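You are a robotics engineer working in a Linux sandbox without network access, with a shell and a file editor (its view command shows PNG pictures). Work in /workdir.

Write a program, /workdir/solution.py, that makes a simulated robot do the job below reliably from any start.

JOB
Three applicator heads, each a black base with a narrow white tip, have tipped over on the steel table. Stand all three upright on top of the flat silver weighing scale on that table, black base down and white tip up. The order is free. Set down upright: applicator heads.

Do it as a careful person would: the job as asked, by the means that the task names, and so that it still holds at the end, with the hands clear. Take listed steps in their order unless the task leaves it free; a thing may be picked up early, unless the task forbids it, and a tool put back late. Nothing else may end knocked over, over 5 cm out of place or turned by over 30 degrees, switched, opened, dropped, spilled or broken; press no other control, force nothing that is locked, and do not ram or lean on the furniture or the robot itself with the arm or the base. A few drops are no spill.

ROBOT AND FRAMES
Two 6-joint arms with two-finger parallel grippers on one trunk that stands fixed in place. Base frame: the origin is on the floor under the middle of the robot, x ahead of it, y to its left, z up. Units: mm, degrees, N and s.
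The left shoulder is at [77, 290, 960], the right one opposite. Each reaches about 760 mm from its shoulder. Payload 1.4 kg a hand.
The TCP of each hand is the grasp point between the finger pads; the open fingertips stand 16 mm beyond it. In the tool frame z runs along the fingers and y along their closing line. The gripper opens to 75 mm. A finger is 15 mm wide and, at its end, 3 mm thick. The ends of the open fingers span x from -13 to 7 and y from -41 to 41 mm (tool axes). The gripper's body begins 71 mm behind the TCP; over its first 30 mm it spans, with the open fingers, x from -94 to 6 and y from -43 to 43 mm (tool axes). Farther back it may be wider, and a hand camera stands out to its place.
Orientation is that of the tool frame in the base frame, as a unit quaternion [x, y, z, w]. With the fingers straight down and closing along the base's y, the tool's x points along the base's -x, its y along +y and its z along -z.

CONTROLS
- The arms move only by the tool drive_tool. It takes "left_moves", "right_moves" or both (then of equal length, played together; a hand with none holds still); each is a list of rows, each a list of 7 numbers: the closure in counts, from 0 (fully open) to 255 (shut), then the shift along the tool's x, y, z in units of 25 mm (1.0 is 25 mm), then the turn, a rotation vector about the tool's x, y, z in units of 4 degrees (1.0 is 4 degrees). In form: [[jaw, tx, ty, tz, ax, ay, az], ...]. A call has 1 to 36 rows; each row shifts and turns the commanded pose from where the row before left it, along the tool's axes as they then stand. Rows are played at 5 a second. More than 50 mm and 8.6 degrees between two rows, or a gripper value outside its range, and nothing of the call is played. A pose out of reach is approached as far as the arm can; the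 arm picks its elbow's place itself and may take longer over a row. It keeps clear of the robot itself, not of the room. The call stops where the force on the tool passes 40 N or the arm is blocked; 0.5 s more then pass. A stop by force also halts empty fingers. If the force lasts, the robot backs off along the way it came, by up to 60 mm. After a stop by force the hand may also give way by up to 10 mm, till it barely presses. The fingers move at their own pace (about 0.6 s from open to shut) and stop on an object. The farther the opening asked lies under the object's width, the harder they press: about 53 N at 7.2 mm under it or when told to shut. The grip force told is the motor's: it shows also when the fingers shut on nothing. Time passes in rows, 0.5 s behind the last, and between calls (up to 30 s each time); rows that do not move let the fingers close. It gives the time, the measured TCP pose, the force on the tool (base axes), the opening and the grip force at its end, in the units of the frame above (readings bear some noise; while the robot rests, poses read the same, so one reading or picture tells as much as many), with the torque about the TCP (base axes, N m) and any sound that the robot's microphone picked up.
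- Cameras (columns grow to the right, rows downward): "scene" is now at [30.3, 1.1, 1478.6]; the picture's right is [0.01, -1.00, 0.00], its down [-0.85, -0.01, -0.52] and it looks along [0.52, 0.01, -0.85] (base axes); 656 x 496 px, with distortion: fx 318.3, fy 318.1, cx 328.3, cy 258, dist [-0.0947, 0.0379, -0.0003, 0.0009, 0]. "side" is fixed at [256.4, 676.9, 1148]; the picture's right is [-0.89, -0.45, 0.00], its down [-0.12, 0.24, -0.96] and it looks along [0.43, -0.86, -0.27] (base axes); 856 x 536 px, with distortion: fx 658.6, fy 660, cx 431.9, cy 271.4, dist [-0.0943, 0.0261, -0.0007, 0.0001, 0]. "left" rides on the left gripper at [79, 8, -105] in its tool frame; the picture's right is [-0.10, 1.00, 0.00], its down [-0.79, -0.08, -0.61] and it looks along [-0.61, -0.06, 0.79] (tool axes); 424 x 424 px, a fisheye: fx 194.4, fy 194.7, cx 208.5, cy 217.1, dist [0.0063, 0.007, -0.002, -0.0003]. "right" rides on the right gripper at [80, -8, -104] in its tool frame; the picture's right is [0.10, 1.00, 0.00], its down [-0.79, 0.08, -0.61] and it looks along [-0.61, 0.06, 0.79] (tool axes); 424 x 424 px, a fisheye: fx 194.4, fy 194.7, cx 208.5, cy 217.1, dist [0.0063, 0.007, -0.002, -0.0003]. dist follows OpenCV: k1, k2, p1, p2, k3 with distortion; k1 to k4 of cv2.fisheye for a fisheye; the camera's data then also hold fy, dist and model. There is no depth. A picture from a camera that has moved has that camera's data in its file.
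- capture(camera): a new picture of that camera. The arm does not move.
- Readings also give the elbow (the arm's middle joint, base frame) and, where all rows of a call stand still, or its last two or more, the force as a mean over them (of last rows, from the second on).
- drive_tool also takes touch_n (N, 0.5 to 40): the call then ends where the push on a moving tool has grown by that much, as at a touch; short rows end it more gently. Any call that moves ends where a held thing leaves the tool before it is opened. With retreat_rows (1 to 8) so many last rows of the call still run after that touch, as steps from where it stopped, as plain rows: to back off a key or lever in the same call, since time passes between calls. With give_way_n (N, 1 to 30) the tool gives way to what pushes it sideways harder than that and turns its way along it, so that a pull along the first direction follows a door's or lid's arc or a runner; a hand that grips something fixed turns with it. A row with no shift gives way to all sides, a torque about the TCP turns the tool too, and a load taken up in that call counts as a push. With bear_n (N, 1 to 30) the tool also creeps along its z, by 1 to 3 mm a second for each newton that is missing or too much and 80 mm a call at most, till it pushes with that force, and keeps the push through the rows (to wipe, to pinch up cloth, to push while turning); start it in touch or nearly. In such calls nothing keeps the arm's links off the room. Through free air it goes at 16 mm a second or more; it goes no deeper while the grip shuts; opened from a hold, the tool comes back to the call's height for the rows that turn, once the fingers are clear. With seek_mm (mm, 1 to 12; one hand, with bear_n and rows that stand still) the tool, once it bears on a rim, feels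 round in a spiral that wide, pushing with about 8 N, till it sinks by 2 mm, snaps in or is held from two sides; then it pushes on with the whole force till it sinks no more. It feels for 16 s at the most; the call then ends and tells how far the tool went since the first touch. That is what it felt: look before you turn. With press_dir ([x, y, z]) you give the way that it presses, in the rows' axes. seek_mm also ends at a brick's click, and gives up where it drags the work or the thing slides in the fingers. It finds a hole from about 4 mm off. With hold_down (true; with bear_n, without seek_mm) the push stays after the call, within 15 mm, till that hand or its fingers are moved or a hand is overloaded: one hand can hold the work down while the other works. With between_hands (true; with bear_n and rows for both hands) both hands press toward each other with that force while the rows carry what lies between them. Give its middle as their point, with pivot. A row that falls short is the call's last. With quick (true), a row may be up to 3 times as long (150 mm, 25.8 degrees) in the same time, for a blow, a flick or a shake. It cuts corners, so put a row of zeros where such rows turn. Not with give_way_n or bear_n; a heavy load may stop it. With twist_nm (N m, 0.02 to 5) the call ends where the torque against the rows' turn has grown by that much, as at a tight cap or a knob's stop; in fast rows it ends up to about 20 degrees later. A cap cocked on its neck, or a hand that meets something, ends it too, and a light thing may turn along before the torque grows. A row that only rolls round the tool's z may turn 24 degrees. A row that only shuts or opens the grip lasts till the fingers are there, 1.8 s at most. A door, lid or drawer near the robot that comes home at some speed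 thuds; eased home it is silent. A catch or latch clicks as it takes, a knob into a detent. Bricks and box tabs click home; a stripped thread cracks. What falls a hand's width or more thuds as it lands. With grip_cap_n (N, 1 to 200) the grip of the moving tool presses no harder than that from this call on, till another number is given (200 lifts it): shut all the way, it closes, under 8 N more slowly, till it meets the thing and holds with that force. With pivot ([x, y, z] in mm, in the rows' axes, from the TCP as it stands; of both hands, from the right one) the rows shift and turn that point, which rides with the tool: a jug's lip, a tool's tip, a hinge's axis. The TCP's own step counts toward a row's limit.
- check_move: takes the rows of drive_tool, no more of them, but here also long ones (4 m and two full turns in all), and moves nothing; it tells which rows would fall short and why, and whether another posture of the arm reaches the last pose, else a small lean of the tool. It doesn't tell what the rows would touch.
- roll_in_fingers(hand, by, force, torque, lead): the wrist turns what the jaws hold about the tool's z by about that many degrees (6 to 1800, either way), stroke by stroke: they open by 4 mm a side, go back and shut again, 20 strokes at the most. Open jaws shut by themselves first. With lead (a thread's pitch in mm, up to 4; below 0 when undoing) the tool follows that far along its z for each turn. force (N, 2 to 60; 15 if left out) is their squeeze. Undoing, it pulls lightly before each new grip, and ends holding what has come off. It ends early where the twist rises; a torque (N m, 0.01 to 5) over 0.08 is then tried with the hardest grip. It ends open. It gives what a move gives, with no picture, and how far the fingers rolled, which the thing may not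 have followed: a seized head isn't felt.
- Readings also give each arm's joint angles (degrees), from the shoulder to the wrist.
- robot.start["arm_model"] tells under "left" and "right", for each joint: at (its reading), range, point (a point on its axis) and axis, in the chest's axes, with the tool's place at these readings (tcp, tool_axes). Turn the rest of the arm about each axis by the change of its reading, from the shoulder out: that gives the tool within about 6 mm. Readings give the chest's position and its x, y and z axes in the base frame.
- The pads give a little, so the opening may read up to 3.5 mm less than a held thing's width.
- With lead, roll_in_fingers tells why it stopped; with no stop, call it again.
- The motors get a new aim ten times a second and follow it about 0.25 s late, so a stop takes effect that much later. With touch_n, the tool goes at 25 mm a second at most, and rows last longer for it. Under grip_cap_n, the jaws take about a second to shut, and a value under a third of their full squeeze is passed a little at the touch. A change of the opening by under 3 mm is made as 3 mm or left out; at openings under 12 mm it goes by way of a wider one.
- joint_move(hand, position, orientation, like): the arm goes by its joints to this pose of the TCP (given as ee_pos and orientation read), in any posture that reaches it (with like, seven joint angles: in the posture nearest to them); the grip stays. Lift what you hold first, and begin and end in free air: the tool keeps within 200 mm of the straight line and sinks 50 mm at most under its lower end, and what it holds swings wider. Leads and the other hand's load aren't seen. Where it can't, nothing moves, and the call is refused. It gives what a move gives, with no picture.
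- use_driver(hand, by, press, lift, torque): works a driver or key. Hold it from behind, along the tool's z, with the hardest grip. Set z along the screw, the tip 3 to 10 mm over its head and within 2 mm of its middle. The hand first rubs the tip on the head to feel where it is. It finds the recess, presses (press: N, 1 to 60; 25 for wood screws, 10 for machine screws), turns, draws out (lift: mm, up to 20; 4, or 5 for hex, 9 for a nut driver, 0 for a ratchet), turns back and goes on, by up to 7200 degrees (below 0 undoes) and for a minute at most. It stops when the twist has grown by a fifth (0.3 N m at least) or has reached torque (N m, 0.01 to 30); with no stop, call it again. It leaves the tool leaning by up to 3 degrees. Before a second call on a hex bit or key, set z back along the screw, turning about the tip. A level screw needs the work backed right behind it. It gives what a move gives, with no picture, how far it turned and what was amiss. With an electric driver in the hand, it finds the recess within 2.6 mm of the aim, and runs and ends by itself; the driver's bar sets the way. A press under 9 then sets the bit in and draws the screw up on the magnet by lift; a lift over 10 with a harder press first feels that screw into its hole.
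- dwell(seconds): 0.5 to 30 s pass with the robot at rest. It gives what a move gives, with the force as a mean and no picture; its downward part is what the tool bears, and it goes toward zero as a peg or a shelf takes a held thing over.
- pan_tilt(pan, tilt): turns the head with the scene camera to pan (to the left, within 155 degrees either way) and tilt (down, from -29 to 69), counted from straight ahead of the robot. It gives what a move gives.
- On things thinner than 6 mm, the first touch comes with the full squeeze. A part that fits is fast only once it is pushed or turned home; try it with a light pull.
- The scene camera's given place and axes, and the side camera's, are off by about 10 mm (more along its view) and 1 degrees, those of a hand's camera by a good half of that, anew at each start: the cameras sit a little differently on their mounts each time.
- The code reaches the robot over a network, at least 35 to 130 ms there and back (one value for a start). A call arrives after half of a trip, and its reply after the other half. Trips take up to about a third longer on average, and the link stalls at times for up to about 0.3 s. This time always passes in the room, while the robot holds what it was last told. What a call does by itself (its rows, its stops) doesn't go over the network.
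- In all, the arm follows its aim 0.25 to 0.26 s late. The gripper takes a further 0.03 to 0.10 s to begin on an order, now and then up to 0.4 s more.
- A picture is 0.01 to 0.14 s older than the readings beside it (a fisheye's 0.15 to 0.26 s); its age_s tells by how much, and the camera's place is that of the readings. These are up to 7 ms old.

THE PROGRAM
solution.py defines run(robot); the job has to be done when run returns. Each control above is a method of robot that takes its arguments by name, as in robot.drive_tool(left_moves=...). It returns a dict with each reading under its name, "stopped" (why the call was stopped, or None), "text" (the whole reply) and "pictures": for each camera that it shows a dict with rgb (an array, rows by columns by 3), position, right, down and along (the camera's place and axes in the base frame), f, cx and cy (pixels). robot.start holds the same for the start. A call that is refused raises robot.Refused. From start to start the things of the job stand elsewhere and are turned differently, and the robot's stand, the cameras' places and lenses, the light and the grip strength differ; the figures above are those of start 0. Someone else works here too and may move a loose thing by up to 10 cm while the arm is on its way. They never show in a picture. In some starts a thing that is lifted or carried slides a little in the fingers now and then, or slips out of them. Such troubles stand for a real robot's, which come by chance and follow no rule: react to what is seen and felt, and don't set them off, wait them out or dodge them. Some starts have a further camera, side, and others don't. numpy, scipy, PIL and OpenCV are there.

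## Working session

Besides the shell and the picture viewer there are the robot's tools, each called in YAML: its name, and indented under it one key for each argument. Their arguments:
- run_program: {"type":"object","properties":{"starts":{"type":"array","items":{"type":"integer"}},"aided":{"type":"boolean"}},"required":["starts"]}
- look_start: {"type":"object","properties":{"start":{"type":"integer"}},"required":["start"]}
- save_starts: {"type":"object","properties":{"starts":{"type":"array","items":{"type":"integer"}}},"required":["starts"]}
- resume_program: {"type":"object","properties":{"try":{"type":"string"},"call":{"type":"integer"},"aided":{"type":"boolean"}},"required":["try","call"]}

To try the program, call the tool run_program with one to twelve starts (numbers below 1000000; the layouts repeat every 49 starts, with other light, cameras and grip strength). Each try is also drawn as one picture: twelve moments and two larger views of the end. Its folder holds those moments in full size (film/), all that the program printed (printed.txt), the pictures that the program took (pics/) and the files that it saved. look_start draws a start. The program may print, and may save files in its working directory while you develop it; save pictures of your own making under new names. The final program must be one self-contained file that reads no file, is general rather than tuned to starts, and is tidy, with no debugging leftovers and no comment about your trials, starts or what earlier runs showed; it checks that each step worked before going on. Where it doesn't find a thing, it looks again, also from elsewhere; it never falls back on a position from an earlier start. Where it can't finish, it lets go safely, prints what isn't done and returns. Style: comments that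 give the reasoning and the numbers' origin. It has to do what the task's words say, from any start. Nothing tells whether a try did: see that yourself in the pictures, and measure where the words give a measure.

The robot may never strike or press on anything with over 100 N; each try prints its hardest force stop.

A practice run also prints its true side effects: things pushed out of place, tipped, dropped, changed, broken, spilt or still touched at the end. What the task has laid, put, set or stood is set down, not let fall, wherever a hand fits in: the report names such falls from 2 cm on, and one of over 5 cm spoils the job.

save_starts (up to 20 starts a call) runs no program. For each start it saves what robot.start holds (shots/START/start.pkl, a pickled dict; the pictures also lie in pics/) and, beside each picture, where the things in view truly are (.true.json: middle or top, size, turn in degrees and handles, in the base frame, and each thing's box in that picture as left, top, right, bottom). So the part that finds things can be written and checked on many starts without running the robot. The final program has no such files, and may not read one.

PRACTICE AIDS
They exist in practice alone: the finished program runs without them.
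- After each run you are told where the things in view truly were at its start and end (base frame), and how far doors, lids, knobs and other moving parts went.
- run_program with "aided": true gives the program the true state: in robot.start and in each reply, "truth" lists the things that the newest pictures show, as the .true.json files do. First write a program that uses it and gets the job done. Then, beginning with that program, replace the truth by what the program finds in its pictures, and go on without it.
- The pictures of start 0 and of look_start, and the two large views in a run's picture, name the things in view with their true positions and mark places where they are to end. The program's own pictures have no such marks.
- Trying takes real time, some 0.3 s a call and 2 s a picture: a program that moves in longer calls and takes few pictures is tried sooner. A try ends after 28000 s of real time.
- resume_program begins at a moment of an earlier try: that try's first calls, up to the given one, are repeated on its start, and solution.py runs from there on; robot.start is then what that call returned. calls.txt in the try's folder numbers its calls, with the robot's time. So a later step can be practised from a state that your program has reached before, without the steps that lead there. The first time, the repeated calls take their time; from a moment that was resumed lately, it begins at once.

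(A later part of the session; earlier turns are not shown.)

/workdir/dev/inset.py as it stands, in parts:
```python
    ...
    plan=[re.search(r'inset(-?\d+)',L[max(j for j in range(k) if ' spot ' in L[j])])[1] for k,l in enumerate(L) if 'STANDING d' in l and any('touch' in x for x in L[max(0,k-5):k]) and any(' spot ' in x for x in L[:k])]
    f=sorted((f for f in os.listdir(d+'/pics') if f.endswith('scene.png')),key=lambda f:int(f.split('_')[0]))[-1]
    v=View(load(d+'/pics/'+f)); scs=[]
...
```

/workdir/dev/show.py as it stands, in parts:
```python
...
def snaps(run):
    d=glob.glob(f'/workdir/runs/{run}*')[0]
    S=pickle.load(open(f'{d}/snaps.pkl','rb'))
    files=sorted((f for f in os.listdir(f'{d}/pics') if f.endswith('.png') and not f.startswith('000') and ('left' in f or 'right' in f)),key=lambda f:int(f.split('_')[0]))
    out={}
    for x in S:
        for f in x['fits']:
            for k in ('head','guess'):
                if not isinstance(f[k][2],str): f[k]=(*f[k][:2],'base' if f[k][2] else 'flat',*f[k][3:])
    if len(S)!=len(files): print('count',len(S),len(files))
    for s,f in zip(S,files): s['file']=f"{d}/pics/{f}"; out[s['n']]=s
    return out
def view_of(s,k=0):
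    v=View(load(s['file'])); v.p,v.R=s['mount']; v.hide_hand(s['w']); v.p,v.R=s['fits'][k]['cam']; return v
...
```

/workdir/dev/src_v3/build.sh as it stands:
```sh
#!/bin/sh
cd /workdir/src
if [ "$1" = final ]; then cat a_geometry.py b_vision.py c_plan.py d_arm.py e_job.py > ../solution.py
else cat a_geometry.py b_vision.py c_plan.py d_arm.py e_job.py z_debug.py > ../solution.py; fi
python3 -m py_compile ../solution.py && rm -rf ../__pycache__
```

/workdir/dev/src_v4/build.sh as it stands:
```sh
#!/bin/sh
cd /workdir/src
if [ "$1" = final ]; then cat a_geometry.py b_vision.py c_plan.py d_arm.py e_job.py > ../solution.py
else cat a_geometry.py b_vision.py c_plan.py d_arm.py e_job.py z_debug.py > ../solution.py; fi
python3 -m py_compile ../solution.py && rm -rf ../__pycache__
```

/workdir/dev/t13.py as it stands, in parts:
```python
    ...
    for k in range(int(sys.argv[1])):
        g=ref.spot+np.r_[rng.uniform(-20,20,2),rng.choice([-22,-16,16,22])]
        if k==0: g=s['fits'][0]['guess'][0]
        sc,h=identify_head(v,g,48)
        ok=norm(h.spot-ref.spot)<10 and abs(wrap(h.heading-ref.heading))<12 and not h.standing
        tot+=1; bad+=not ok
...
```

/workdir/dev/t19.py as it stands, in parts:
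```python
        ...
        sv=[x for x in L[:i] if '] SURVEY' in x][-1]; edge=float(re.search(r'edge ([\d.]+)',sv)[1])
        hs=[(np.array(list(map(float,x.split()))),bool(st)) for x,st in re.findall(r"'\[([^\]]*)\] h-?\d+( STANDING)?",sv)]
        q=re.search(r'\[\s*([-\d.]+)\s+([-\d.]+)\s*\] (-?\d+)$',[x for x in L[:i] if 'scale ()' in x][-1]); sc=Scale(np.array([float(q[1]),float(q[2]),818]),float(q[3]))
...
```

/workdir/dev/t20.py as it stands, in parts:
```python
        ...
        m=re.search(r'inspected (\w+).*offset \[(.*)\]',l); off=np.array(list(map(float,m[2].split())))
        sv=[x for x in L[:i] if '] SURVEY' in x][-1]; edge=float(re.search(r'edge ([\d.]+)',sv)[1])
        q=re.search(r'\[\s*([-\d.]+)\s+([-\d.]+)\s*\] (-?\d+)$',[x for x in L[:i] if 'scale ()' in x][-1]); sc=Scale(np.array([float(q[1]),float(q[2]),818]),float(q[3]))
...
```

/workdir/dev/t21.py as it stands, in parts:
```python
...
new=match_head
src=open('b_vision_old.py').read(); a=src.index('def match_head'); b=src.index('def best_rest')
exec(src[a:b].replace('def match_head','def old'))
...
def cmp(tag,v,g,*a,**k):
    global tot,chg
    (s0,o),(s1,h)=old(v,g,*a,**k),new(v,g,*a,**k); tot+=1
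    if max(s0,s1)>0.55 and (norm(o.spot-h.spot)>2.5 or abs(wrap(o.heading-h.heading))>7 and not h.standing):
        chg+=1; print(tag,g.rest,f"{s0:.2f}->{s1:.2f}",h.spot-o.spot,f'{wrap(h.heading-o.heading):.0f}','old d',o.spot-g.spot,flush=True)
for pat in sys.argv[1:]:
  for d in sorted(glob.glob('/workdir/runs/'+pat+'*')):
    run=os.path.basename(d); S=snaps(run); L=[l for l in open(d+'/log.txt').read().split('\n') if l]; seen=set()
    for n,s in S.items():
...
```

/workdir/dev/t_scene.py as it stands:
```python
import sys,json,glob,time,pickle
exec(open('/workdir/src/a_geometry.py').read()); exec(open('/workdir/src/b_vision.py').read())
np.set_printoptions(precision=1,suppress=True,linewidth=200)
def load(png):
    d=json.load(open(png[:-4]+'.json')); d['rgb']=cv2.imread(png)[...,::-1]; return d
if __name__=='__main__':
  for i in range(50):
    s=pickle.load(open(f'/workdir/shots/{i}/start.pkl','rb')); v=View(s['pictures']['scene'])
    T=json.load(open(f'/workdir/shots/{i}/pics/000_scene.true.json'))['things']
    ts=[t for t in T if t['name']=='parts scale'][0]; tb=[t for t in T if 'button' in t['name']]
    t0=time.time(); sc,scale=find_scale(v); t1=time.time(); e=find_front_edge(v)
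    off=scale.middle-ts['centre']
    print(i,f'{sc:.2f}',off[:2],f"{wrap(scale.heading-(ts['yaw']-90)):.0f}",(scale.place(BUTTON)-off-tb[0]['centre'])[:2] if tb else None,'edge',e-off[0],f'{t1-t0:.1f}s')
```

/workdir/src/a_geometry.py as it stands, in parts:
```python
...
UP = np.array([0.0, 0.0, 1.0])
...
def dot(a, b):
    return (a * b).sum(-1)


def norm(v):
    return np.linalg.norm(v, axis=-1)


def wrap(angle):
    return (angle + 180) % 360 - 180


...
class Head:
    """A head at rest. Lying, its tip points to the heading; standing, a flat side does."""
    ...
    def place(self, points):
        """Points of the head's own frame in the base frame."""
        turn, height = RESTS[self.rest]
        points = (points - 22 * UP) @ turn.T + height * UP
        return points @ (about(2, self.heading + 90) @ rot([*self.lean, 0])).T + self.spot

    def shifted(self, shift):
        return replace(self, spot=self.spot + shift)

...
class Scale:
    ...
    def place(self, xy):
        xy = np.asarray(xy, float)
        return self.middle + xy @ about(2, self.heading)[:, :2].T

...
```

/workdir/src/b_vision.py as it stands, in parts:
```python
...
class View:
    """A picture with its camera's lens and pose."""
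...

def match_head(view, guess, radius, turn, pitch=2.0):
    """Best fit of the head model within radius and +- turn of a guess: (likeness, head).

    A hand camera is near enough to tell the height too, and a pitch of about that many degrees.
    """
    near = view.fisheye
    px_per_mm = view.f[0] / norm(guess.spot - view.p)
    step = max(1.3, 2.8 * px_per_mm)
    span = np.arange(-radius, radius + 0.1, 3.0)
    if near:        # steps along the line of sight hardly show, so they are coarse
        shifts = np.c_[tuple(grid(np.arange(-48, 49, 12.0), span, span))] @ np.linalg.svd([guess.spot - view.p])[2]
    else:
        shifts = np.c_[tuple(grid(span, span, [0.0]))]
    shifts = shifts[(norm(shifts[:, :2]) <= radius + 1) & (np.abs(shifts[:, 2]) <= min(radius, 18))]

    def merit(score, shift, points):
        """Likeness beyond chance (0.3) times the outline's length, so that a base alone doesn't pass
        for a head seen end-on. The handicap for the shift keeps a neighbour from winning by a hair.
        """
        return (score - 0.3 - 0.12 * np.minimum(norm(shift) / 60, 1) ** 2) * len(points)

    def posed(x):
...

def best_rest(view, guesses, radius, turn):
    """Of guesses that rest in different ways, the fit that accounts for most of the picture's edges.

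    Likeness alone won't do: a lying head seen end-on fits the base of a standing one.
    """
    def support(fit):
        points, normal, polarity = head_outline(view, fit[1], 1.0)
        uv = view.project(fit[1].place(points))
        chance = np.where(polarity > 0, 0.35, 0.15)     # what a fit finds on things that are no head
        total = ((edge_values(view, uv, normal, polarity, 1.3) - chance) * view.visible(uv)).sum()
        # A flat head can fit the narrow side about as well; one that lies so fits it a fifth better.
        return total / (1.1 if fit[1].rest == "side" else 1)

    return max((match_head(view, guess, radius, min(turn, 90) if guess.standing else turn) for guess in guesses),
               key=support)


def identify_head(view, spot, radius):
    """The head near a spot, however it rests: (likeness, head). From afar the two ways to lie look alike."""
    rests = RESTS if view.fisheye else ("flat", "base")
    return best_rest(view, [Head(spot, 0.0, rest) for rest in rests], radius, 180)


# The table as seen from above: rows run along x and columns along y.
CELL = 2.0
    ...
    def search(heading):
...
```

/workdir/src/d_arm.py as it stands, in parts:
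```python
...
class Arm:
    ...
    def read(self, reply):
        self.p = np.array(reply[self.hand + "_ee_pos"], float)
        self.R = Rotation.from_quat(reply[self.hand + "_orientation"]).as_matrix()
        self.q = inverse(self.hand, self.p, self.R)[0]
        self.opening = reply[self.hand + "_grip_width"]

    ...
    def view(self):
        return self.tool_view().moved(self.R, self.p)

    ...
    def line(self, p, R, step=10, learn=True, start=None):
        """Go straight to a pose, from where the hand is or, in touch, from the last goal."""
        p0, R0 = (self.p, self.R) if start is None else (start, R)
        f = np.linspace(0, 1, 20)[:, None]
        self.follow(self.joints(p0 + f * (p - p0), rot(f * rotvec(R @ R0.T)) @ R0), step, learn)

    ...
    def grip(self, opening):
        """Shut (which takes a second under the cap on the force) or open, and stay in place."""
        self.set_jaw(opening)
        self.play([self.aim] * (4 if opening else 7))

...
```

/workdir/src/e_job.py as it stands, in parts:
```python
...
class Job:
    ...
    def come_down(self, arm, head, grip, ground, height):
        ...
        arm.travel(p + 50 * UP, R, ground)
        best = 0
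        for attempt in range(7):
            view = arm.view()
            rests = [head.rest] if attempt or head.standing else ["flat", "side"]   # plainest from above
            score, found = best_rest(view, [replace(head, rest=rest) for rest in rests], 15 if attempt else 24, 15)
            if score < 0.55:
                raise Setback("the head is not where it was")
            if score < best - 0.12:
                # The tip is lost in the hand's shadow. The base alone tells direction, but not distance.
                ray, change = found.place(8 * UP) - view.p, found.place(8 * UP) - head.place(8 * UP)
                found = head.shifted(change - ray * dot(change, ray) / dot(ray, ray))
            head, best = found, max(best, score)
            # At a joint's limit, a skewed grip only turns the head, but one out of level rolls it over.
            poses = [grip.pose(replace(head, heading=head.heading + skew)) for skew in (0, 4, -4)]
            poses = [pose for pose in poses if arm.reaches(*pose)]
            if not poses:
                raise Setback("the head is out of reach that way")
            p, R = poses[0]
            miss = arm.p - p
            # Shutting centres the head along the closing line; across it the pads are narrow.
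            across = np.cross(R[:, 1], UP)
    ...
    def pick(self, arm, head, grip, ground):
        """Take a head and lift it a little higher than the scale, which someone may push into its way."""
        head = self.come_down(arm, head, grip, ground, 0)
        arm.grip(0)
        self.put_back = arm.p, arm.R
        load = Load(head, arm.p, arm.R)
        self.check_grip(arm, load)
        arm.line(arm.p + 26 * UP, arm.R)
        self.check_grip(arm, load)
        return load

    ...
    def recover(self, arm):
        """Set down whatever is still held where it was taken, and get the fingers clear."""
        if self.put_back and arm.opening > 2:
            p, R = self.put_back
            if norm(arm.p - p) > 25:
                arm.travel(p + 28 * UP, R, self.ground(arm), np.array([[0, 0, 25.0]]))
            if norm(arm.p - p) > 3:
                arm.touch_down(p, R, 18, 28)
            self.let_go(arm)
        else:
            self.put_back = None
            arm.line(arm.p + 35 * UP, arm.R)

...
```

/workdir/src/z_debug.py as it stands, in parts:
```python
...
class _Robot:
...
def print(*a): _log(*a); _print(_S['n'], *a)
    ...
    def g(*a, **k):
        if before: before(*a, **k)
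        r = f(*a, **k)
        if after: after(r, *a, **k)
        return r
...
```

View /tmp/m.png

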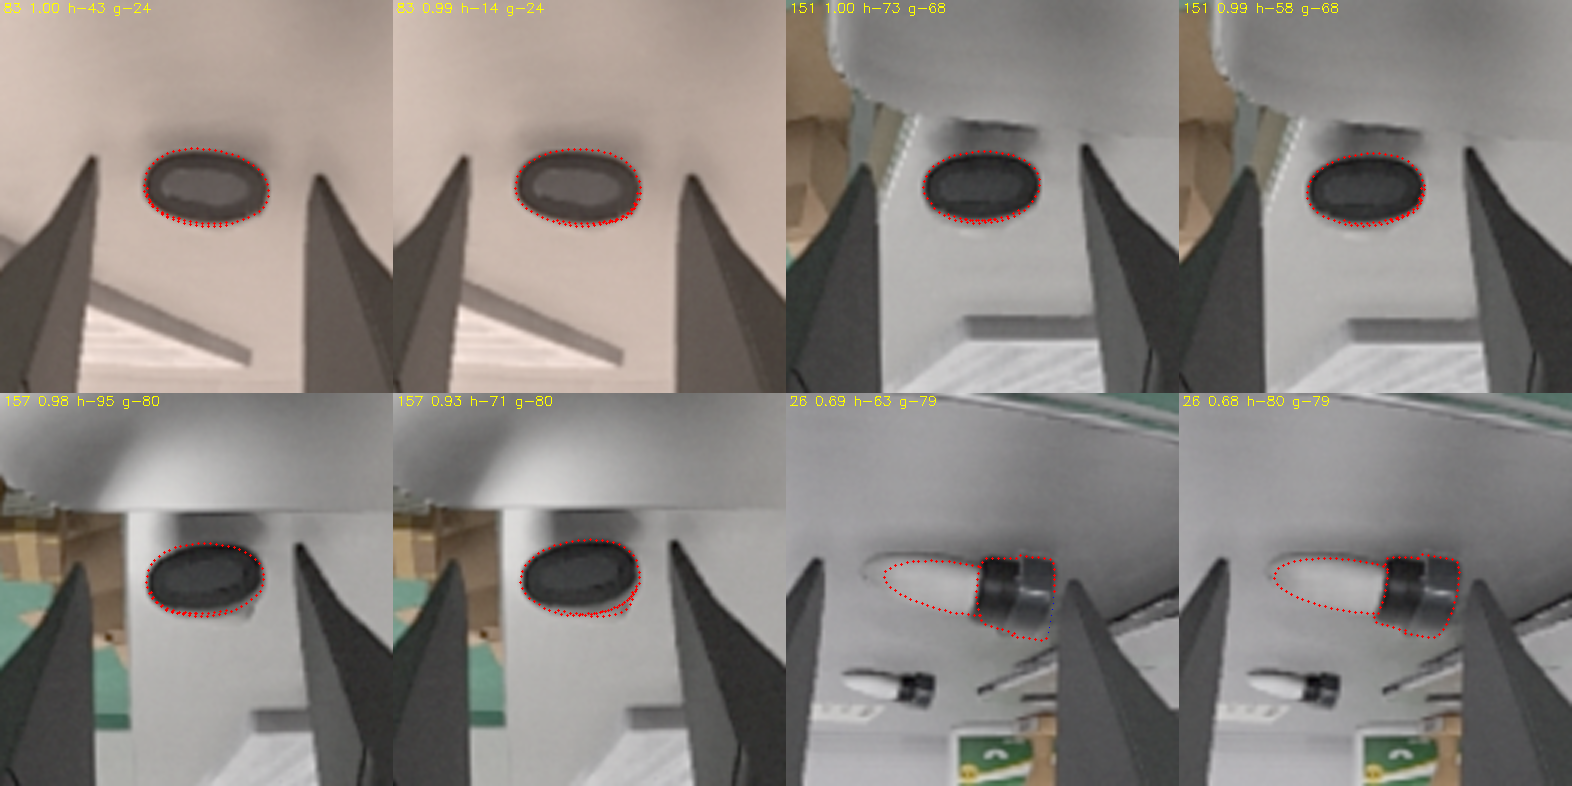

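```bash
cd /workdir; python3 - <<'EOF'
def sub(path, old, new):
    s = open(path).read()
    assert s.count(old) == 1, (path, old)
    open(path, 'w').write(s.replace(old, new))
sub('src/e_job.py', '''            if score < best - 0.12:
                # The tip is lost in the hand's shadow. The base alone tells direction, but not distance.
                ray, change = found.place(8 * UP) - view.p, found.place(8 * UP) - head.place(8 * UP)
                found = head.shifted(change - ray * dot(change, ray) / dot(ray, ray))
            head, best = found, max(best, score)
''', '''            head, best = corrected(head, found, view, faint=score < best - 0.12), max(best, score)
''')
sub('src/b_vision.py', '''# The table as seen from above''', '''def corrected(head, found, view, faint):
    """A known head, put right by as much of a new fit as that view can tell."""
    ring, beyond = found.place(np.outer([8, 9], UP))
    ray = (ring - view.p) / norm(ring - view.p)
    if faint:       # the tip is lost in the hand's shadow; the base alone tells direction, but not distance
        change = ring - head.place(8 * UP)
        return head.shifted(change - ray * dot(change, ray))
    if dot(ray, beyond - ring) > 0.87:      # within 30 degrees of end-on, the base hides tip and heading
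        found = replace(found, heading=head.heading)
    return found.shifted(ring - found.place(8 * UP))


# The table as seen from above''')
sub('src/e_job.py', '''        arm.grip(0)
        self.put_back = arm.p, arm.R
''', '''        self.put_back = arm.p, arm.R
        arm.grip(0)
''')
sub('src/e_job.py', "            arm.line(arm.p + 35 * UP, arm.R)", "            arm.line(arm.p + 50 * UP, arm.R)")
EOF
src/build.sh; cd dev; cat > t22.py <<'EOF'
# old against new matcher on scene surveys
from show import *
import t_scene,re
new=match_head
src=open('b_vision_old.py').read(); a=src.index('def match_head'); b=src.index('def best_rest')
exec(src[a:b].replace('def match_head','def old'))
tot=chg=0
for pat in sys.argv[1:]:
  for d in sorted(glob.glob('/workdir/runs/'+pat+'*')):
    L=[l for l in open(d+'/log.txt').read().split('\n') if l]
    files=sorted((f for f in os.listdir(d+'/pics') if f.endswith('scene.png') and not f.startswith('000')),key=lambda f:int(f.split('_')[0]))
    ns=sorted({int(l[1:4]) for l in L if '   scale (' in l})
    if len(ns)!=len(files): print('skip',d,len(ns),len(files)); continue
    for l in L:
        if '] SURVEY' in l:
            v=View(load(d+'/pics/'+files[ns.index(int(l[1:4]))]))
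            for x,st in re.findall(r"'\[([^\]]*)\] h-?\d+( STANDING)?",l):
                p=np.array(list(map(float,x.split()))); g=Head(p+[5,4,0],0.,'base' if st else 'flat'); a=(6,90) if st else (21,180)
                (s0,o),(s1,h)=old(v,g,*a),new(v,g,*a); tot+=1
                if norm(o.spot-h.spot)>2 or abs(wrap(o.heading-h.heading))>8 and not st or s1<s0-0.05: chg+=1; print(os.path.basename(d),l[:5],g.rest,f"{s0:.2f}->{s1:.2f}",h.spot-o.spot,f'{wrap(o.heading):.0f} {wrap(h.heading):.0f}',flush=True)
print(chg,tot)
EOF
(python3 t22.py 017 > /tmp/a.txt 2>&1 &); python3 t22.py 018 > /tmp/b.txt 2>&1; python3 - <<'EOF'
from show import *
d=glob.glob('/workdir/runs/021*')[0]
S=pickle.load(open(f'{d}/snaps.pkl','rb'))
files=sorted((f for f in os.listdir(f'{d}/pics') if f.endswith('.png') and ('left' in f or 'right' in f)),key=lambda f:int(f.split('_')[0]))[2:]
s=S[0]; s['file']=f"{d}/pics/{files[0]}"; v=view_of(s)
print(identify_head(v,s['fits'][0]['guess'][0],48))
EOF
sleep 10; cat /tmp/a.txt /tmp/b.txt
```

```text
(np.float64(0.7505112723722431), Head(spot=array([608.8, -83.1, 760.2]), heading=np.float64(-103.71704952486544), rest='flat', lean=(np.float64(2.5884788430620107), np.float64(0.1781693749722059))))
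0 288
0 321
```

```bash
cd /workdir; sed -i 's/(np.abs(shifts\[:, 2\]) <= min(radius, 18))/(np.abs(shifts[:, 2]) <= 6 + radius \/ 2)/' src/b_vision.py; grep -n "6 + radius" src/b_vision.py; src/build.sh; cd dev; sed -i 's/rng.choice(\[-22,-16,16,22\])/rng.choice([-28,-16,16,28])/; s/and not h.standing$/and h.rest=="flat"/' t13.py; (python3 t13.py 5 > /tmp/a.txt 2>&1 &); python3 - <<'EOF'
from show import *
d=glob.glob('/workdir/runs/021*')[0]
S=pickle.load(open(f'{d}/snaps.pkl','rb'))
files=sorted((f for f in os.listdir(f'{d}/pics') if f.endswith('.png') and ('left' in f or 'right' in f)),key=lambda f:int(f.split('_')[0]))[2:]
s=S[0]; s['file']=f"{d}/pics/{files[0]}"; v=view_of(s)
print(identify_head(v,s['fits'][0]['guess'][0],48))
for n,s in snaps('019_start177147').items():
    if len(s['fits'])==2:
        sc,h=identify_head(view_of(s),s['fits'][0]['guess'][0],24); print(n,f'{sc:.2f}',h.spot,round(wrap(h.heading)),h.rest)
EOF
sleep 200; cat /tmp/a.txt
```

```text
182:    shifts = shifts[(norm(shifts[:, :2]) <= radius + 1) & (np.abs(shifts[:, 2]) <= 6 + radius / 2)]
(np.float64(0.7605282547749718), Head(spot=array([610.6, -82.2, 758. ]), heading=np.float64(-103.42170722338496), rest='flat', lean=(np.float64(2.5912128150019), np.float64(0.007307212184337866))))
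6 0.86 [ 651.2 -126.7  773.4] -84 flat
18 0.89 [ 601.6 -132.7  774.8] -66 flat
49 0.83 [596.6 -97.5 774.5] -92 flat
67 0.81 [592.9 -96.7 779. ] -100 side
99 0.84 [ 586.9 -114.   780. ] -99 side
113 0.81 [ 588.8 -112.3  778.2] -98 side
123 0.84 [ 590.  -112.6  778.6] -98 side
133 0.92 [ 586.9 -107.5  809.7] -63 side
141 0.93 [ 587.2 -107.8  809.5] -63 side
149 0.93 [ 586.7 -107.9  810. ] -63 side
165 0.94 [ 587.9 -108.3  809.1] -63 side
```

```bash
sleep 120; cat /tmp/a.txt; pgrep -fa t13
```

```text
0 120 2.705789266029994
```

run_program:
  starts: [177147,50022,248832,300028,300035,300039,300041,300049,300069,300074,300100,300111]

```text
start 177147: the program ran to its end; ended at 412 s after 217 calls; force stops 0; side effects: none; picture: runs/022_start177147/film.png
truly, at the start (base frame, mm): applicator head middle [650.0, -132.0, 807.0], turned 0.0 degrees; parts scale middle [713.0, 31.0, 809.0], turned 8.0 degrees; applicator head middle [680.0, 188.0, 807.0], turned 0.0 degrees; applicator head middle [750.0, -132.0, 807.0], turned 0.0 degrees
truly, at the end (base frame, mm): applicator head middle [665.0, 29.0, 840.0], turned 111.0 degrees; parts scale middle [713.0, 31.0, 809.0], turned 8.0 degrees; applicator head middle [699.0, 109.0, 840.0], turned 72.0 degrees; applicator head middle [679.0, -40.0, 840.0], turned 105.0 degrees
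truly, parts that move: parts scale tare button slides from 0 (shut) to 2 (open) mm: -0 at the start, -0 to -0 on the way, -0 at the end; spray bottle trigger turns from 0 (shut) to 20 (open) degrees: -0 at the start, -0 to -0 on the way, -0 at the end; inspection lamp switch slides from 0 (shut) to 2 (open) mm: -0 at the start, -0 to -0 on the way, -0 at the end
77 Setback: the head is out of reach that way.
217 All three heads stand upright on the scale.

start 50022: the program ran to its end; ended at 449 s after 248 calls; force stops 0; side effects: none; picture: runs/022_start50022/film.png
truly, at the start (base frame, mm): applicator head middle [650.0, -82.0, 807.0], turned 0.0 degrees; parts scale middle [632.0, 75.0, 809.0], turned -6.0 degrees; applicator head middle [680.0, 238.0, 807.0], turned 0.0 degrees; applicator head middle [750.0, -82.0, 807.0], turned 0.0 degrees; parts scale tare button middle [678.0, -16.0, 819.0], slid to -0.0 (shut 0.0, open 2.0)
truly, at the end (base frame, mm): applicator head middle [649.0, 30.0, 840.0], turned 120.0 degrees; parts scale middle [632.0, 75.0, 809.0], turned -6.0 degrees; applicator head middle [617.0, 139.0, 840.0], turned 78.0 degrees; applicator head middle [600.0, 19.0, 840.0], turned 126.0 degrees
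truly, parts that move: parts scale tare button slides from 0 (shut) to 2 (open) mm: -0 at the start, -0 to -0 on the way, -0 at the end; spray bottle trigger turns from 0 (shut) to 20 (open) degrees: -0 at the start, -0 to -0 on the way, -0 at the end; inspection lamp switch slides from 0 (shut) to 2 (open) mm: -0 at the start, -0 to -0 on the way, -0 at the end
248 All three heads stand upright on the scale.

start 248832: the program ran to its end; ended at 312 s after 178 calls; force stops 0; side effects: none; picture: runs/022_start248832/film.png
truly, at the start (base frame, mm): applicator head middle [600.0, -82.0, 807.0], turned 0.0 degrees; parts scale middle [568.0, 86.0, 809.0], turned 94.0 degrees; applicator head middle [630.0, 238.0, 807.0], turned 0.0 degrees; applicator head middle [700.0, -82.0, 807.0], turned 0.0 degrees; parts scale tare button middle [650.0, 147.0, 819.0], slid to -0.0 (shut 0.0, open 2.0)
truly, at the end (base frame, mm): applicator head middle [566.0, 117.0, 840.0], turned 99.0 degrees; parts scale middle [568.0, 86.0, 809.0], turned 94.0 degrees; applicator head middle [513.0, 119.0, 840.0], turned 70.0 degrees; applicator head middle [544.0, 52.0, 840.0], turned 125.0 degrees; empty tray middle [706.0, -430.0, 807.0], turned -90.0 degrees
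truly, parts that move: parts scale tare button slides from 0 (shut) to 2 (open) mm: -0 at the start, -0 to -0 on the way, -0 at the end; spray bottle trigger turns from 0 (shut) to 20 (open) degrees: -0 at the start, -0 to -0 on the way, -0 at the end; inspection lamp switch slides from 0 (shut) to 2 (open) mm: -0 at the start, -0 to -0 on the way, -0 at the end
178 All three heads stand upright on the scale.

start 300028: the program ran to its end; ended at 356 s after 209 calls; force stops 0; side effects: none; picture: runs/022_start300028/film.png
truly, at the start (base frame, mm): applicator head middle [650.0, -182.0, 807.0], turned 0.0 degrees; parts scale middle [689.0, -19.0, 809.0], turned -69.0 degrees; applicator head middle [680.0, 138.0, 807.0], turned 0.0 degrees; applicator head middle [750.0, -182.0, 807.0], turned 0.0 degrees; parts scale tare button middle [629.0, -101.0, 819.0], slid to -0.0 (shut 0.0, open 2.0)
truly, at the end (base frame, mm): applicator head middle [683.0, -3.0, 840.0], turned 112.0 degrees; parts scale middle [689.0, -19.0, 809.0], turned -69.0 degrees; applicator head middle [630.0, -13.0, 840.0], turned 62.0 degrees; applicator head middle [668.0, -61.0, 840.0], turned 114.0 degrees
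truly, parts that move: parts scale tare button slides from 0 (shut) to 2 (open) mm: -0 at the start, -0 to -0 on the way, -0 at the end; spray bottle trigger turns from 0 (shut) to 20 (open) degrees: -0 at the start, -0 to -0 on the way, -0 at the end; inspection lamp switch slides from 0 (shut) to 2 (open) mm: -0 at the start, -0 to -0 on the way, -0 at the end
209 All three heads stand upright on the scale.

start 300035: the program ran to its end; ended at 344 s after 195 calls; force stops 0; side effects: none; picture: runs/022_start300035/film.png
truly, at the start (base frame, mm): applicator head middle [650.0, -182.0, 807.0], turned 0.0 degrees; parts scale middle [695.0, -20.0, 809.0], turned 74.0 degrees; applicator head middle [680.0, 138.0, 807.0], turned 0.0 degrees; applicator head middle [750.0, -182.0, 807.0], turned 0.0 degrees
truly, at the end (base frame, mm): applicator head middle [694.0, -43.0, 840.0], turned 114.0 degrees; parts scale middle [695.0, -20.0, 809.0], turned 74.0 degrees; applicator head middle [657.0, 23.0, 840.0], turned 63.0 degrees; applicator head middle [630.0, -43.0, 840.0], turned 120.0 degrees
truly, parts that move: parts scale tare button slides from 0 (shut) to 2 (open) mm: -0 at the start, -0 to -0 on the way, -0 at the end; spray bottle trigger turns from 0 (shut) to 20 (open) degrees: -0 at the start, -0 to -0 on the way, -0 at the end; inspection lamp switch slides from 0 (shut) to 2 (open) mm: -0 at the start, -0 to -0 on the way, -0 at the end
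195 All three heads stand upright on the scale.

start 300039: the program ran to its end; ended at 419 s after 240 calls; force stops 0; side effects: none; picture: runs/022_start300039/film.png
truly, at the start (base frame, mm): applicator head middle [650.0, -132.0, 807.0], turned 0.0 degrees; parts scale middle [713.0, 31.0, 809.0], turned 8.0 degrees; applicator head middle [680.0, 188.0, 807.0], turned 0.0 degrees; applicator head middle [750.0, -132.0, 807.0], turned 0.0 degrees
truly, at the end (base frame, mm): applicator head middle [664.0, 34.0, 840.0], turned 112.0 degrees; parts scale middle [713.0, 31.0, 809.0], turned 8.0 degrees; applicator head middle [718.0, 92.0, 840.0], turned 56.0 degrees; applicator head middle [666.0, -38.0, 840.0], turned 107.0 degrees
truly, parts that move: parts scale tare button slides from 0 (shut) to 2 (open) mm: -0 at the start, -0 to -0 on the way, -0 at the end; spray bottle trigger turns from 0 (shut) to 20 (open) degrees: -0 at the start, -0 to -0 on the way, -0 at the end; inspection lamp switch slides from 0 (shut) to 2 (open) mm: -0 at the start, -0 to -0 on the way, -0 at the end
17 Setback: the head is not in the fingers as it should be (opening 16 mm).
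240 All three heads stand upright on the scale.

start 300041: the program ran to its end; ended at 416 s after 231 calls; force stops 0; side effects: none; picture: runs/022_start300041/film.png
truly, at the start (base frame, mm): applicator head middle [650.0, -82.0, 807.0], turned 0.0 degrees; parts scale middle [661.0, 99.0, 809.0], turned 98.0 degrees; applicator head middle [680.0, 238.0, 807.0], turned 0.0 degrees; applicator head middle [750.0, -82.0, 807.0], turned 0.0 degrees
truly, at the end (base frame, mm): applicator head middle [640.0, 75.0, 840.0], turned 106.0 degrees; parts scale middle [661.0, 99.0, 809.0], turned 98.0 degrees; applicator head middle [604.0, 132.0, 840.0], turned 80.0 degrees; applicator head middle [594.0, 46.0, 840.0], turned 121.0 degrees
truly, parts that move: parts scale tare button slides from 0 (shut) to 2 (open) mm: -0 at the start, -0 to -0 on the way, -0 at the end; spray bottle trigger turns from 0 (shut) to 20 (open) degrees: -0 at the start, -0 to -0 on the way, -0 at the end; inspection lamp switch slides from 0 (shut) to 2 (open) mm: -0 at the start, -0 to -0 on the way, -0 at the end
231 All three heads stand upright on the scale.

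start 300049: the program ran to its end; ended at 360 s after 200 calls; force stops 0; side effects: none; picture: runs/022_start300049/film.png
truly, at the start (base frame, mm): applicator head middle [650.0, -182.0, 807.0], turned 0.0 degrees; parts scale middle [633.0, -23.0, 809.0], turned 77.0 degrees; applicator head middle [680.0, 138.0, 807.0], turned 0.0 degrees; applicator head middle [750.0, -182.0, 807.0], turned 0.0 degrees
truly, at the end (base frame, mm): applicator head middle [644.0, 5.0, 840.0], turned 89.0 degrees; parts scale middle [633.0, -23.0, 809.0], turned 77.0 degrees; applicator head middle [586.0, 29.0, 840.0], turned 66.0 degrees; applicator head middle [613.0, -50.0, 840.0], turned 124.0 degrees
truly, parts that move: parts scale tare button slides from 0 (shut) to 2 (open) mm: -0 at the start, -0 to -0 on the way, -0 at the end; spray bottle trigger turns from 0 (shut) to 20 (open) degrees: -0 at the start, -0 to -0 on the way, -0 at the end; inspection lamp switch slides from 0 (shut) to 2 (open) mm: -0 at the start, -0 to -0 on the way, -0 at the end
200 All three heads stand upright on the scale.

start 300069: the program ran to its end; ended at 446 s after 243 calls; force stops 0; side effects: none; picture: runs/022_start300069/film.png
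truly, at the start (base frame, mm): applicator head middle [650.0, -82.0, 807.0], turned 0.0 degrees; parts scale middle [632.0, 75.0, 809.0], turned -6.0 degrees; applicator head middle [680.0, 238.0, 807.0], turned 0.0 degrees; applicator head middle [750.0, -82.0, 807.0], turned 0.0 degrees; parts scale tare button middle [678.0, -16.0, 819.0], slid to -0.0 (shut 0.0, open 2.0)
truly, at the end (base frame, mm): applicator head middle [646.0, 51.0, 840.0], turned 108.0 degrees; parts scale middle [632.0, 75.0, 809.0], turned -6.0 degrees; applicator head middle [616.0, 138.0, 840.0], turned 76.0 degrees; applicator head middle [603.0, 16.0, 840.0], turned 118.0 degrees
truly, parts that move: parts scale tare button slides from 0 (shut) to 2 (open) mm: -0 at the start, -0 to -0 on the way, -0 at the end; spray bottle trigger turns from 0 (shut) to 20 (open) degrees: -0 at the start, -0 to -0 on the way, -0 at the end; inspection lamp switch slides from 0 (shut) to 2 (open) mm: -0 at the start, -0 to -0 on the way, -0 at the end
243 All three heads stand upright on the scale.

start 300074: the program ran to its end; ended at 357 s after 197 calls; force stops 0; side effects: none; picture: runs/022_start300074/film.png
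truly, at the start (base frame, mm): applicator head middle [650.0, -182.0, 807.0], turned 0.0 degrees; parts scale middle [632.0, -28.0, 809.0], turned -104.0 degrees; applicator head middle [680.0, 138.0, 807.0], turned 0.0 degrees; applicator head middle [750.0, -182.0, 807.0], turned 0.0 degrees; parts scale tare button middle [535.0, -61.0, 819.0], slid to -0.0 (shut 0.0, open 2.0)
truly, at the end (base frame, mm): applicator head middle [652.0, -2.0, 840.0], turned 84.0 degrees; parts scale middle [632.0, -28.0, 809.0], turned -104.0 degrees; applicator head middle [592.0, 16.0, 840.0], turned 64.0 degrees; applicator head middle [624.0, -54.0, 840.0], turned 112.0 degrees
truly, parts that move: parts scale tare button slides from 0 (shut) to 2 (open) mm: -0 at the start, -0 to -0 on the way, -0 at the end; spray bottle trigger turns from 0 (shut) to 20 (open) degrees: -0 at the start, -0 to -0 on the way, -0 at the end; inspection lamp switch slides from 0 (shut) to 2 (open) mm: -0 at the start, -0 to -0 on the way, -0 at the end
197 All three heads stand upright on the scale.

start 300100: the program ran to its end; ended at 296 s after 172 calls; force stops 0; side effects: none; picture: runs/022_start300100/film.png
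truly, at the start (base frame, mm): applicator head middle [600.0, -132.0, 807.0], turned 0.0 degrees; parts scale middle [639.0, 28.0, 809.0], turned -8.0 degrees; applicator head middle [630.0, 188.0, 807.0], turned 0.0 degrees; applicator head middle [700.0, -132.0, 807.0], turned 0.0 degrees
truly, at the end (base frame, mm): applicator head middle [667.0, 8.0, 840.0], turned 107.0 degrees; parts scale middle [639.0, 28.0, 809.0], turned -8.0 degrees; applicator head middle [628.0, 96.0, 840.0], turned 89.0 degrees; applicator head middle [621.0, -19.0, 840.0], turned 124.0 degrees; empty tray middle [706.0, -480.0, 807.0], turned -90.0 degrees
truly, parts that move: parts scale tare button slides from 0 (shut) to 2 (open) mm: -0 at the start, -0 to -0 on the way, -0 at the end; spray bottle trigger turns from 0 (shut) to 20 (open) degrees: -0 at the start, -0 to -0 on the way, -0 at the end; inspection lamp switch slides from 0 (shut) to 2 (open) mm: -0 at the start, -0 to -0 on the way, -0 at the end
172 All three heads stand upright on the scale.

start 300111: the program ran to its end; ended at 276 s after 154 calls; force stops 0; side effects: none; picture: runs/022_start300111/film.png
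truly, at the start (base frame, mm): applicator head middle [600.0, -132.0, 807.0], turned 0.0 degrees; parts scale middle [623.0, 23.0, 809.0], turned -4.0 degrees; applicator head middle [630.0, 188.0, 807.0], turned 0.0 degrees; applicator head middle [700.0, -132.0, 807.0], turned 0.0 degrees; parts scale tare button middle [672.0, -67.0, 819.0], slid to -0.0 (shut 0.0, open 2.0)
truly, at the end (base frame, mm): applicator head middle [655.0, -9.0, 840.0], turned 108.0 degrees; parts scale middle [623.0, 23.0, 809.0], turned -4.0 degrees; applicator head middle [602.0, 66.0, 840.0], turned 62.0 degrees; applicator head middle [596.0, -14.0, 840.0], turned 106.0 degrees; empty tray middle [706.0, -480.0, 807.0], turned -90.0 degrees
truly, parts that move: parts scale tare button slides from 0 (shut) to 2 (open) mm: -0 at the start, -0 to -0 on the way, -0 at the end; spray bottle trigger turns from 0 (shut) to 20 (open) degrees: -0 at the start, -0 to -0 on the way, -0 at the end; inspection lamp switch slides from 0 (shut) to 2 (open) mm: -0 at the start, -0 to -0 on the way, -0 at the end
154 All three heads stand upright on the scale.
```

```bash
cd /workdir/dev; cat > lg.py <<'EOF'
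from show import *
import re
for pat in sys.argv[1:]:
  for d in sorted(glob.glob('/workdir/runs/'+pat+'*')):
    L=[l for l in open(d+'/log.txt').read().split('\n') if l]
    for i,l in enumerate(L):
        if 'FETCH' in l and ('w43.7' in l or ' o60' in l):
            j=next((k for k in range(i,len(L)) if 'grip 0' in L[k] or 'Setback' in L[k]),None)
            m=[x for x in L[i:j] if 'in place' in x]; e=[x for x in L[i:j] if ' err ' in x]; f=[x for x in L[i:j] if ' fit ' in x]
            print(os.path.basename(d)[:15].ljust(15),l[1:4],l.split()[-0+3][:1] if 0 else re.search(r'FETCH (\w)',l)[1],re.search(r'tilt\d+',l)[0],m[0].split('miss')[1].ljust(17) if m else '-','Fz',e[-1].split('F')[-1].strip(' []').split()[-1].rjust(5),'lean',f[-1].split('lean')[1].strip().ljust(12),'looks',len(f),L[j][12:50].strip())
EOF
python3 lg.py 016 017 018 019 020 021 022 > /tmp/a.txt; wc -l /tmp/a.txt; grep -v "grip 0 -> 4[2-5]" /tmp/a.txt; echo; sort -k4,4 /tmp/a.txt | awk '{print $4}' | uniq -c; sed 's/\[/ /g; s/\]/ /g' /tmp/a.txt | sort -k7 -n -r | head -24
```

```text
137 /tmp/a.txt
020_start177147 206 r tilt34  [-1.7  2.6  3.1] Fz   4.1 lean [-1.3  1.1]  looks 4 grip 0 -> 7.4
021_start177147 207 l tilt31  [ 0.5 -0.2  3.7] Fz   6.3 lean [-2.1  1.3]  looks 4 Setback: the left arm stopped: stopped
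022_start300039   7 r tilt34  [ 1.  -1.9 -0.7] Fz    3. lean [-1.1  1.7]  looks 5 grip 0 -> 16.0

      3 tilt21
     22 tilt26
     37 tilt31
     75 tilt34
019_start177147  68 r tilt34   -1.7  2.   5.1  Fz   3.6 lean  2.1 0.1     looks 5 grip 0 -> 43.7
022_start300028 151 l tilt21   -0.1  2.4  4.9  Fz   6.7 lean  -4.5  3.2   looks 5 grip 0 -> 44.0
022_start300028   7 r tilt34   -3.1  2.8  4.5  Fz   0.8 lean  -0.1  0.8   looks 4 grip 0 -> 43.4
021_start177147 101 r tilt31    3.2 -1.5  4.3  Fz   3.7 lean  -2.5  3.2   looks 5 grip 0 -> 43.5
021_start177147 207 l tilt31    0.5 -0.2  3.7  Fz   6.3 lean  -2.1  1.3   looks 4 Setback: the left arm stopped: stopped
022_start300035   7 r tilt34   -3.2 -0.1  3.5  Fz   1.4 lean  -1.   1.2   looks 5 grip 0 -> 43.5
017_start71107    7 r tilt34   -1.6  0.9  3.3  Fz   1.8 lean  -0.3  1.1   looks 3 grip 0 -> 43.6
017_start70984    7 r tilt34   -1.9  2.   3.3  Fz   0.4 lean   2.2 -0.5   looks 3 grip 0 -> 43.6
020_start177147 206 r tilt34   -1.7  2.6  3.1  Fz   4.1 lean  -1.3  1.1   looks 4 grip 0 -> 7.4
018_start217645  74 r tilt21    1.  -1.3  2.8  Fz   2.9 lean  0.2 1.1     looks 3 grip 0 -> 43.8
018_start163841  71 r tilt26   -0.9 -0.8  2.8  Fz   3.1 lean  -1.3  0.8   looks 3 grip 0 -> 43.7
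017_start71230  144 l tilt21    3.1 -1.5  2.6  Fz   3.5 lean  -2.7  2.5   looks 3 grip 0 -> 43.6
017_start70369   74 r tilt26   0.1 0.8 2.6     Fz   5.8 lean  -0.6  0.1   looks 3 grip 0 -> 43.5
019_start177147  19 r tilt31    1.6 -1.4  2.5  Fz   3.3 lean  -2.8  3.3   looks 5 grip 0 -> 43.5
018_start104729  72 r tilt26   -3.8  0.4  2.2  Fz   3.5 lean  1.5 1.2     looks 3 grip 0 -> 43.5
017_start70492   71 r tilt26   -0.3  0.1  2.2  Fz    4. lean  -0.6  1.8   looks 3 grip 0 -> 44.2
018_start163841   7 r tilt31    0.5 -1.3  2.1  Fz   2.7 lean  -1.1  1.3   looks 3 grip 0 -> 43.7
017_start70369    7 r tilt34   -1.   0.4  2.1  Fz   3.3 lean  -1.8  0.9   looks 3 grip 0 -> 44.0
017_start70246    7 r tilt31    0.9 -0.7  2.1  Fz   2.9 lean  -1.1  1.    looks 3 grip 0 -> 44.1
016_start60012   73 r tilt26    0.1 -0.3  2.1  Fz    4. lean  0.5 0.3     looks 4 grip 0 -> 43.7
019_start50022  139 r tilt34    0.3 -0.9  2.   Fz   2.9 lean  -3.1  1.    looks 3 grip 0 -> 43.5
018_start149993   7 r tilt31   -0.7  0.7  2.   Fz   2.8 lean  -0.8  2.4   looks 3 grip 0 -> 43.7
017_start70615   70 r tilt31    0.5 -3.   2.   Fz   3.1 lean  -3.1  1.3   looks 3 grip 0 -> 43.6
022_start248832  73 r tilt31   -1.9 -1.   1.9  Fz   2.7 lean  0.7 1.4     looks 4 grip 0 -> 43.6
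```

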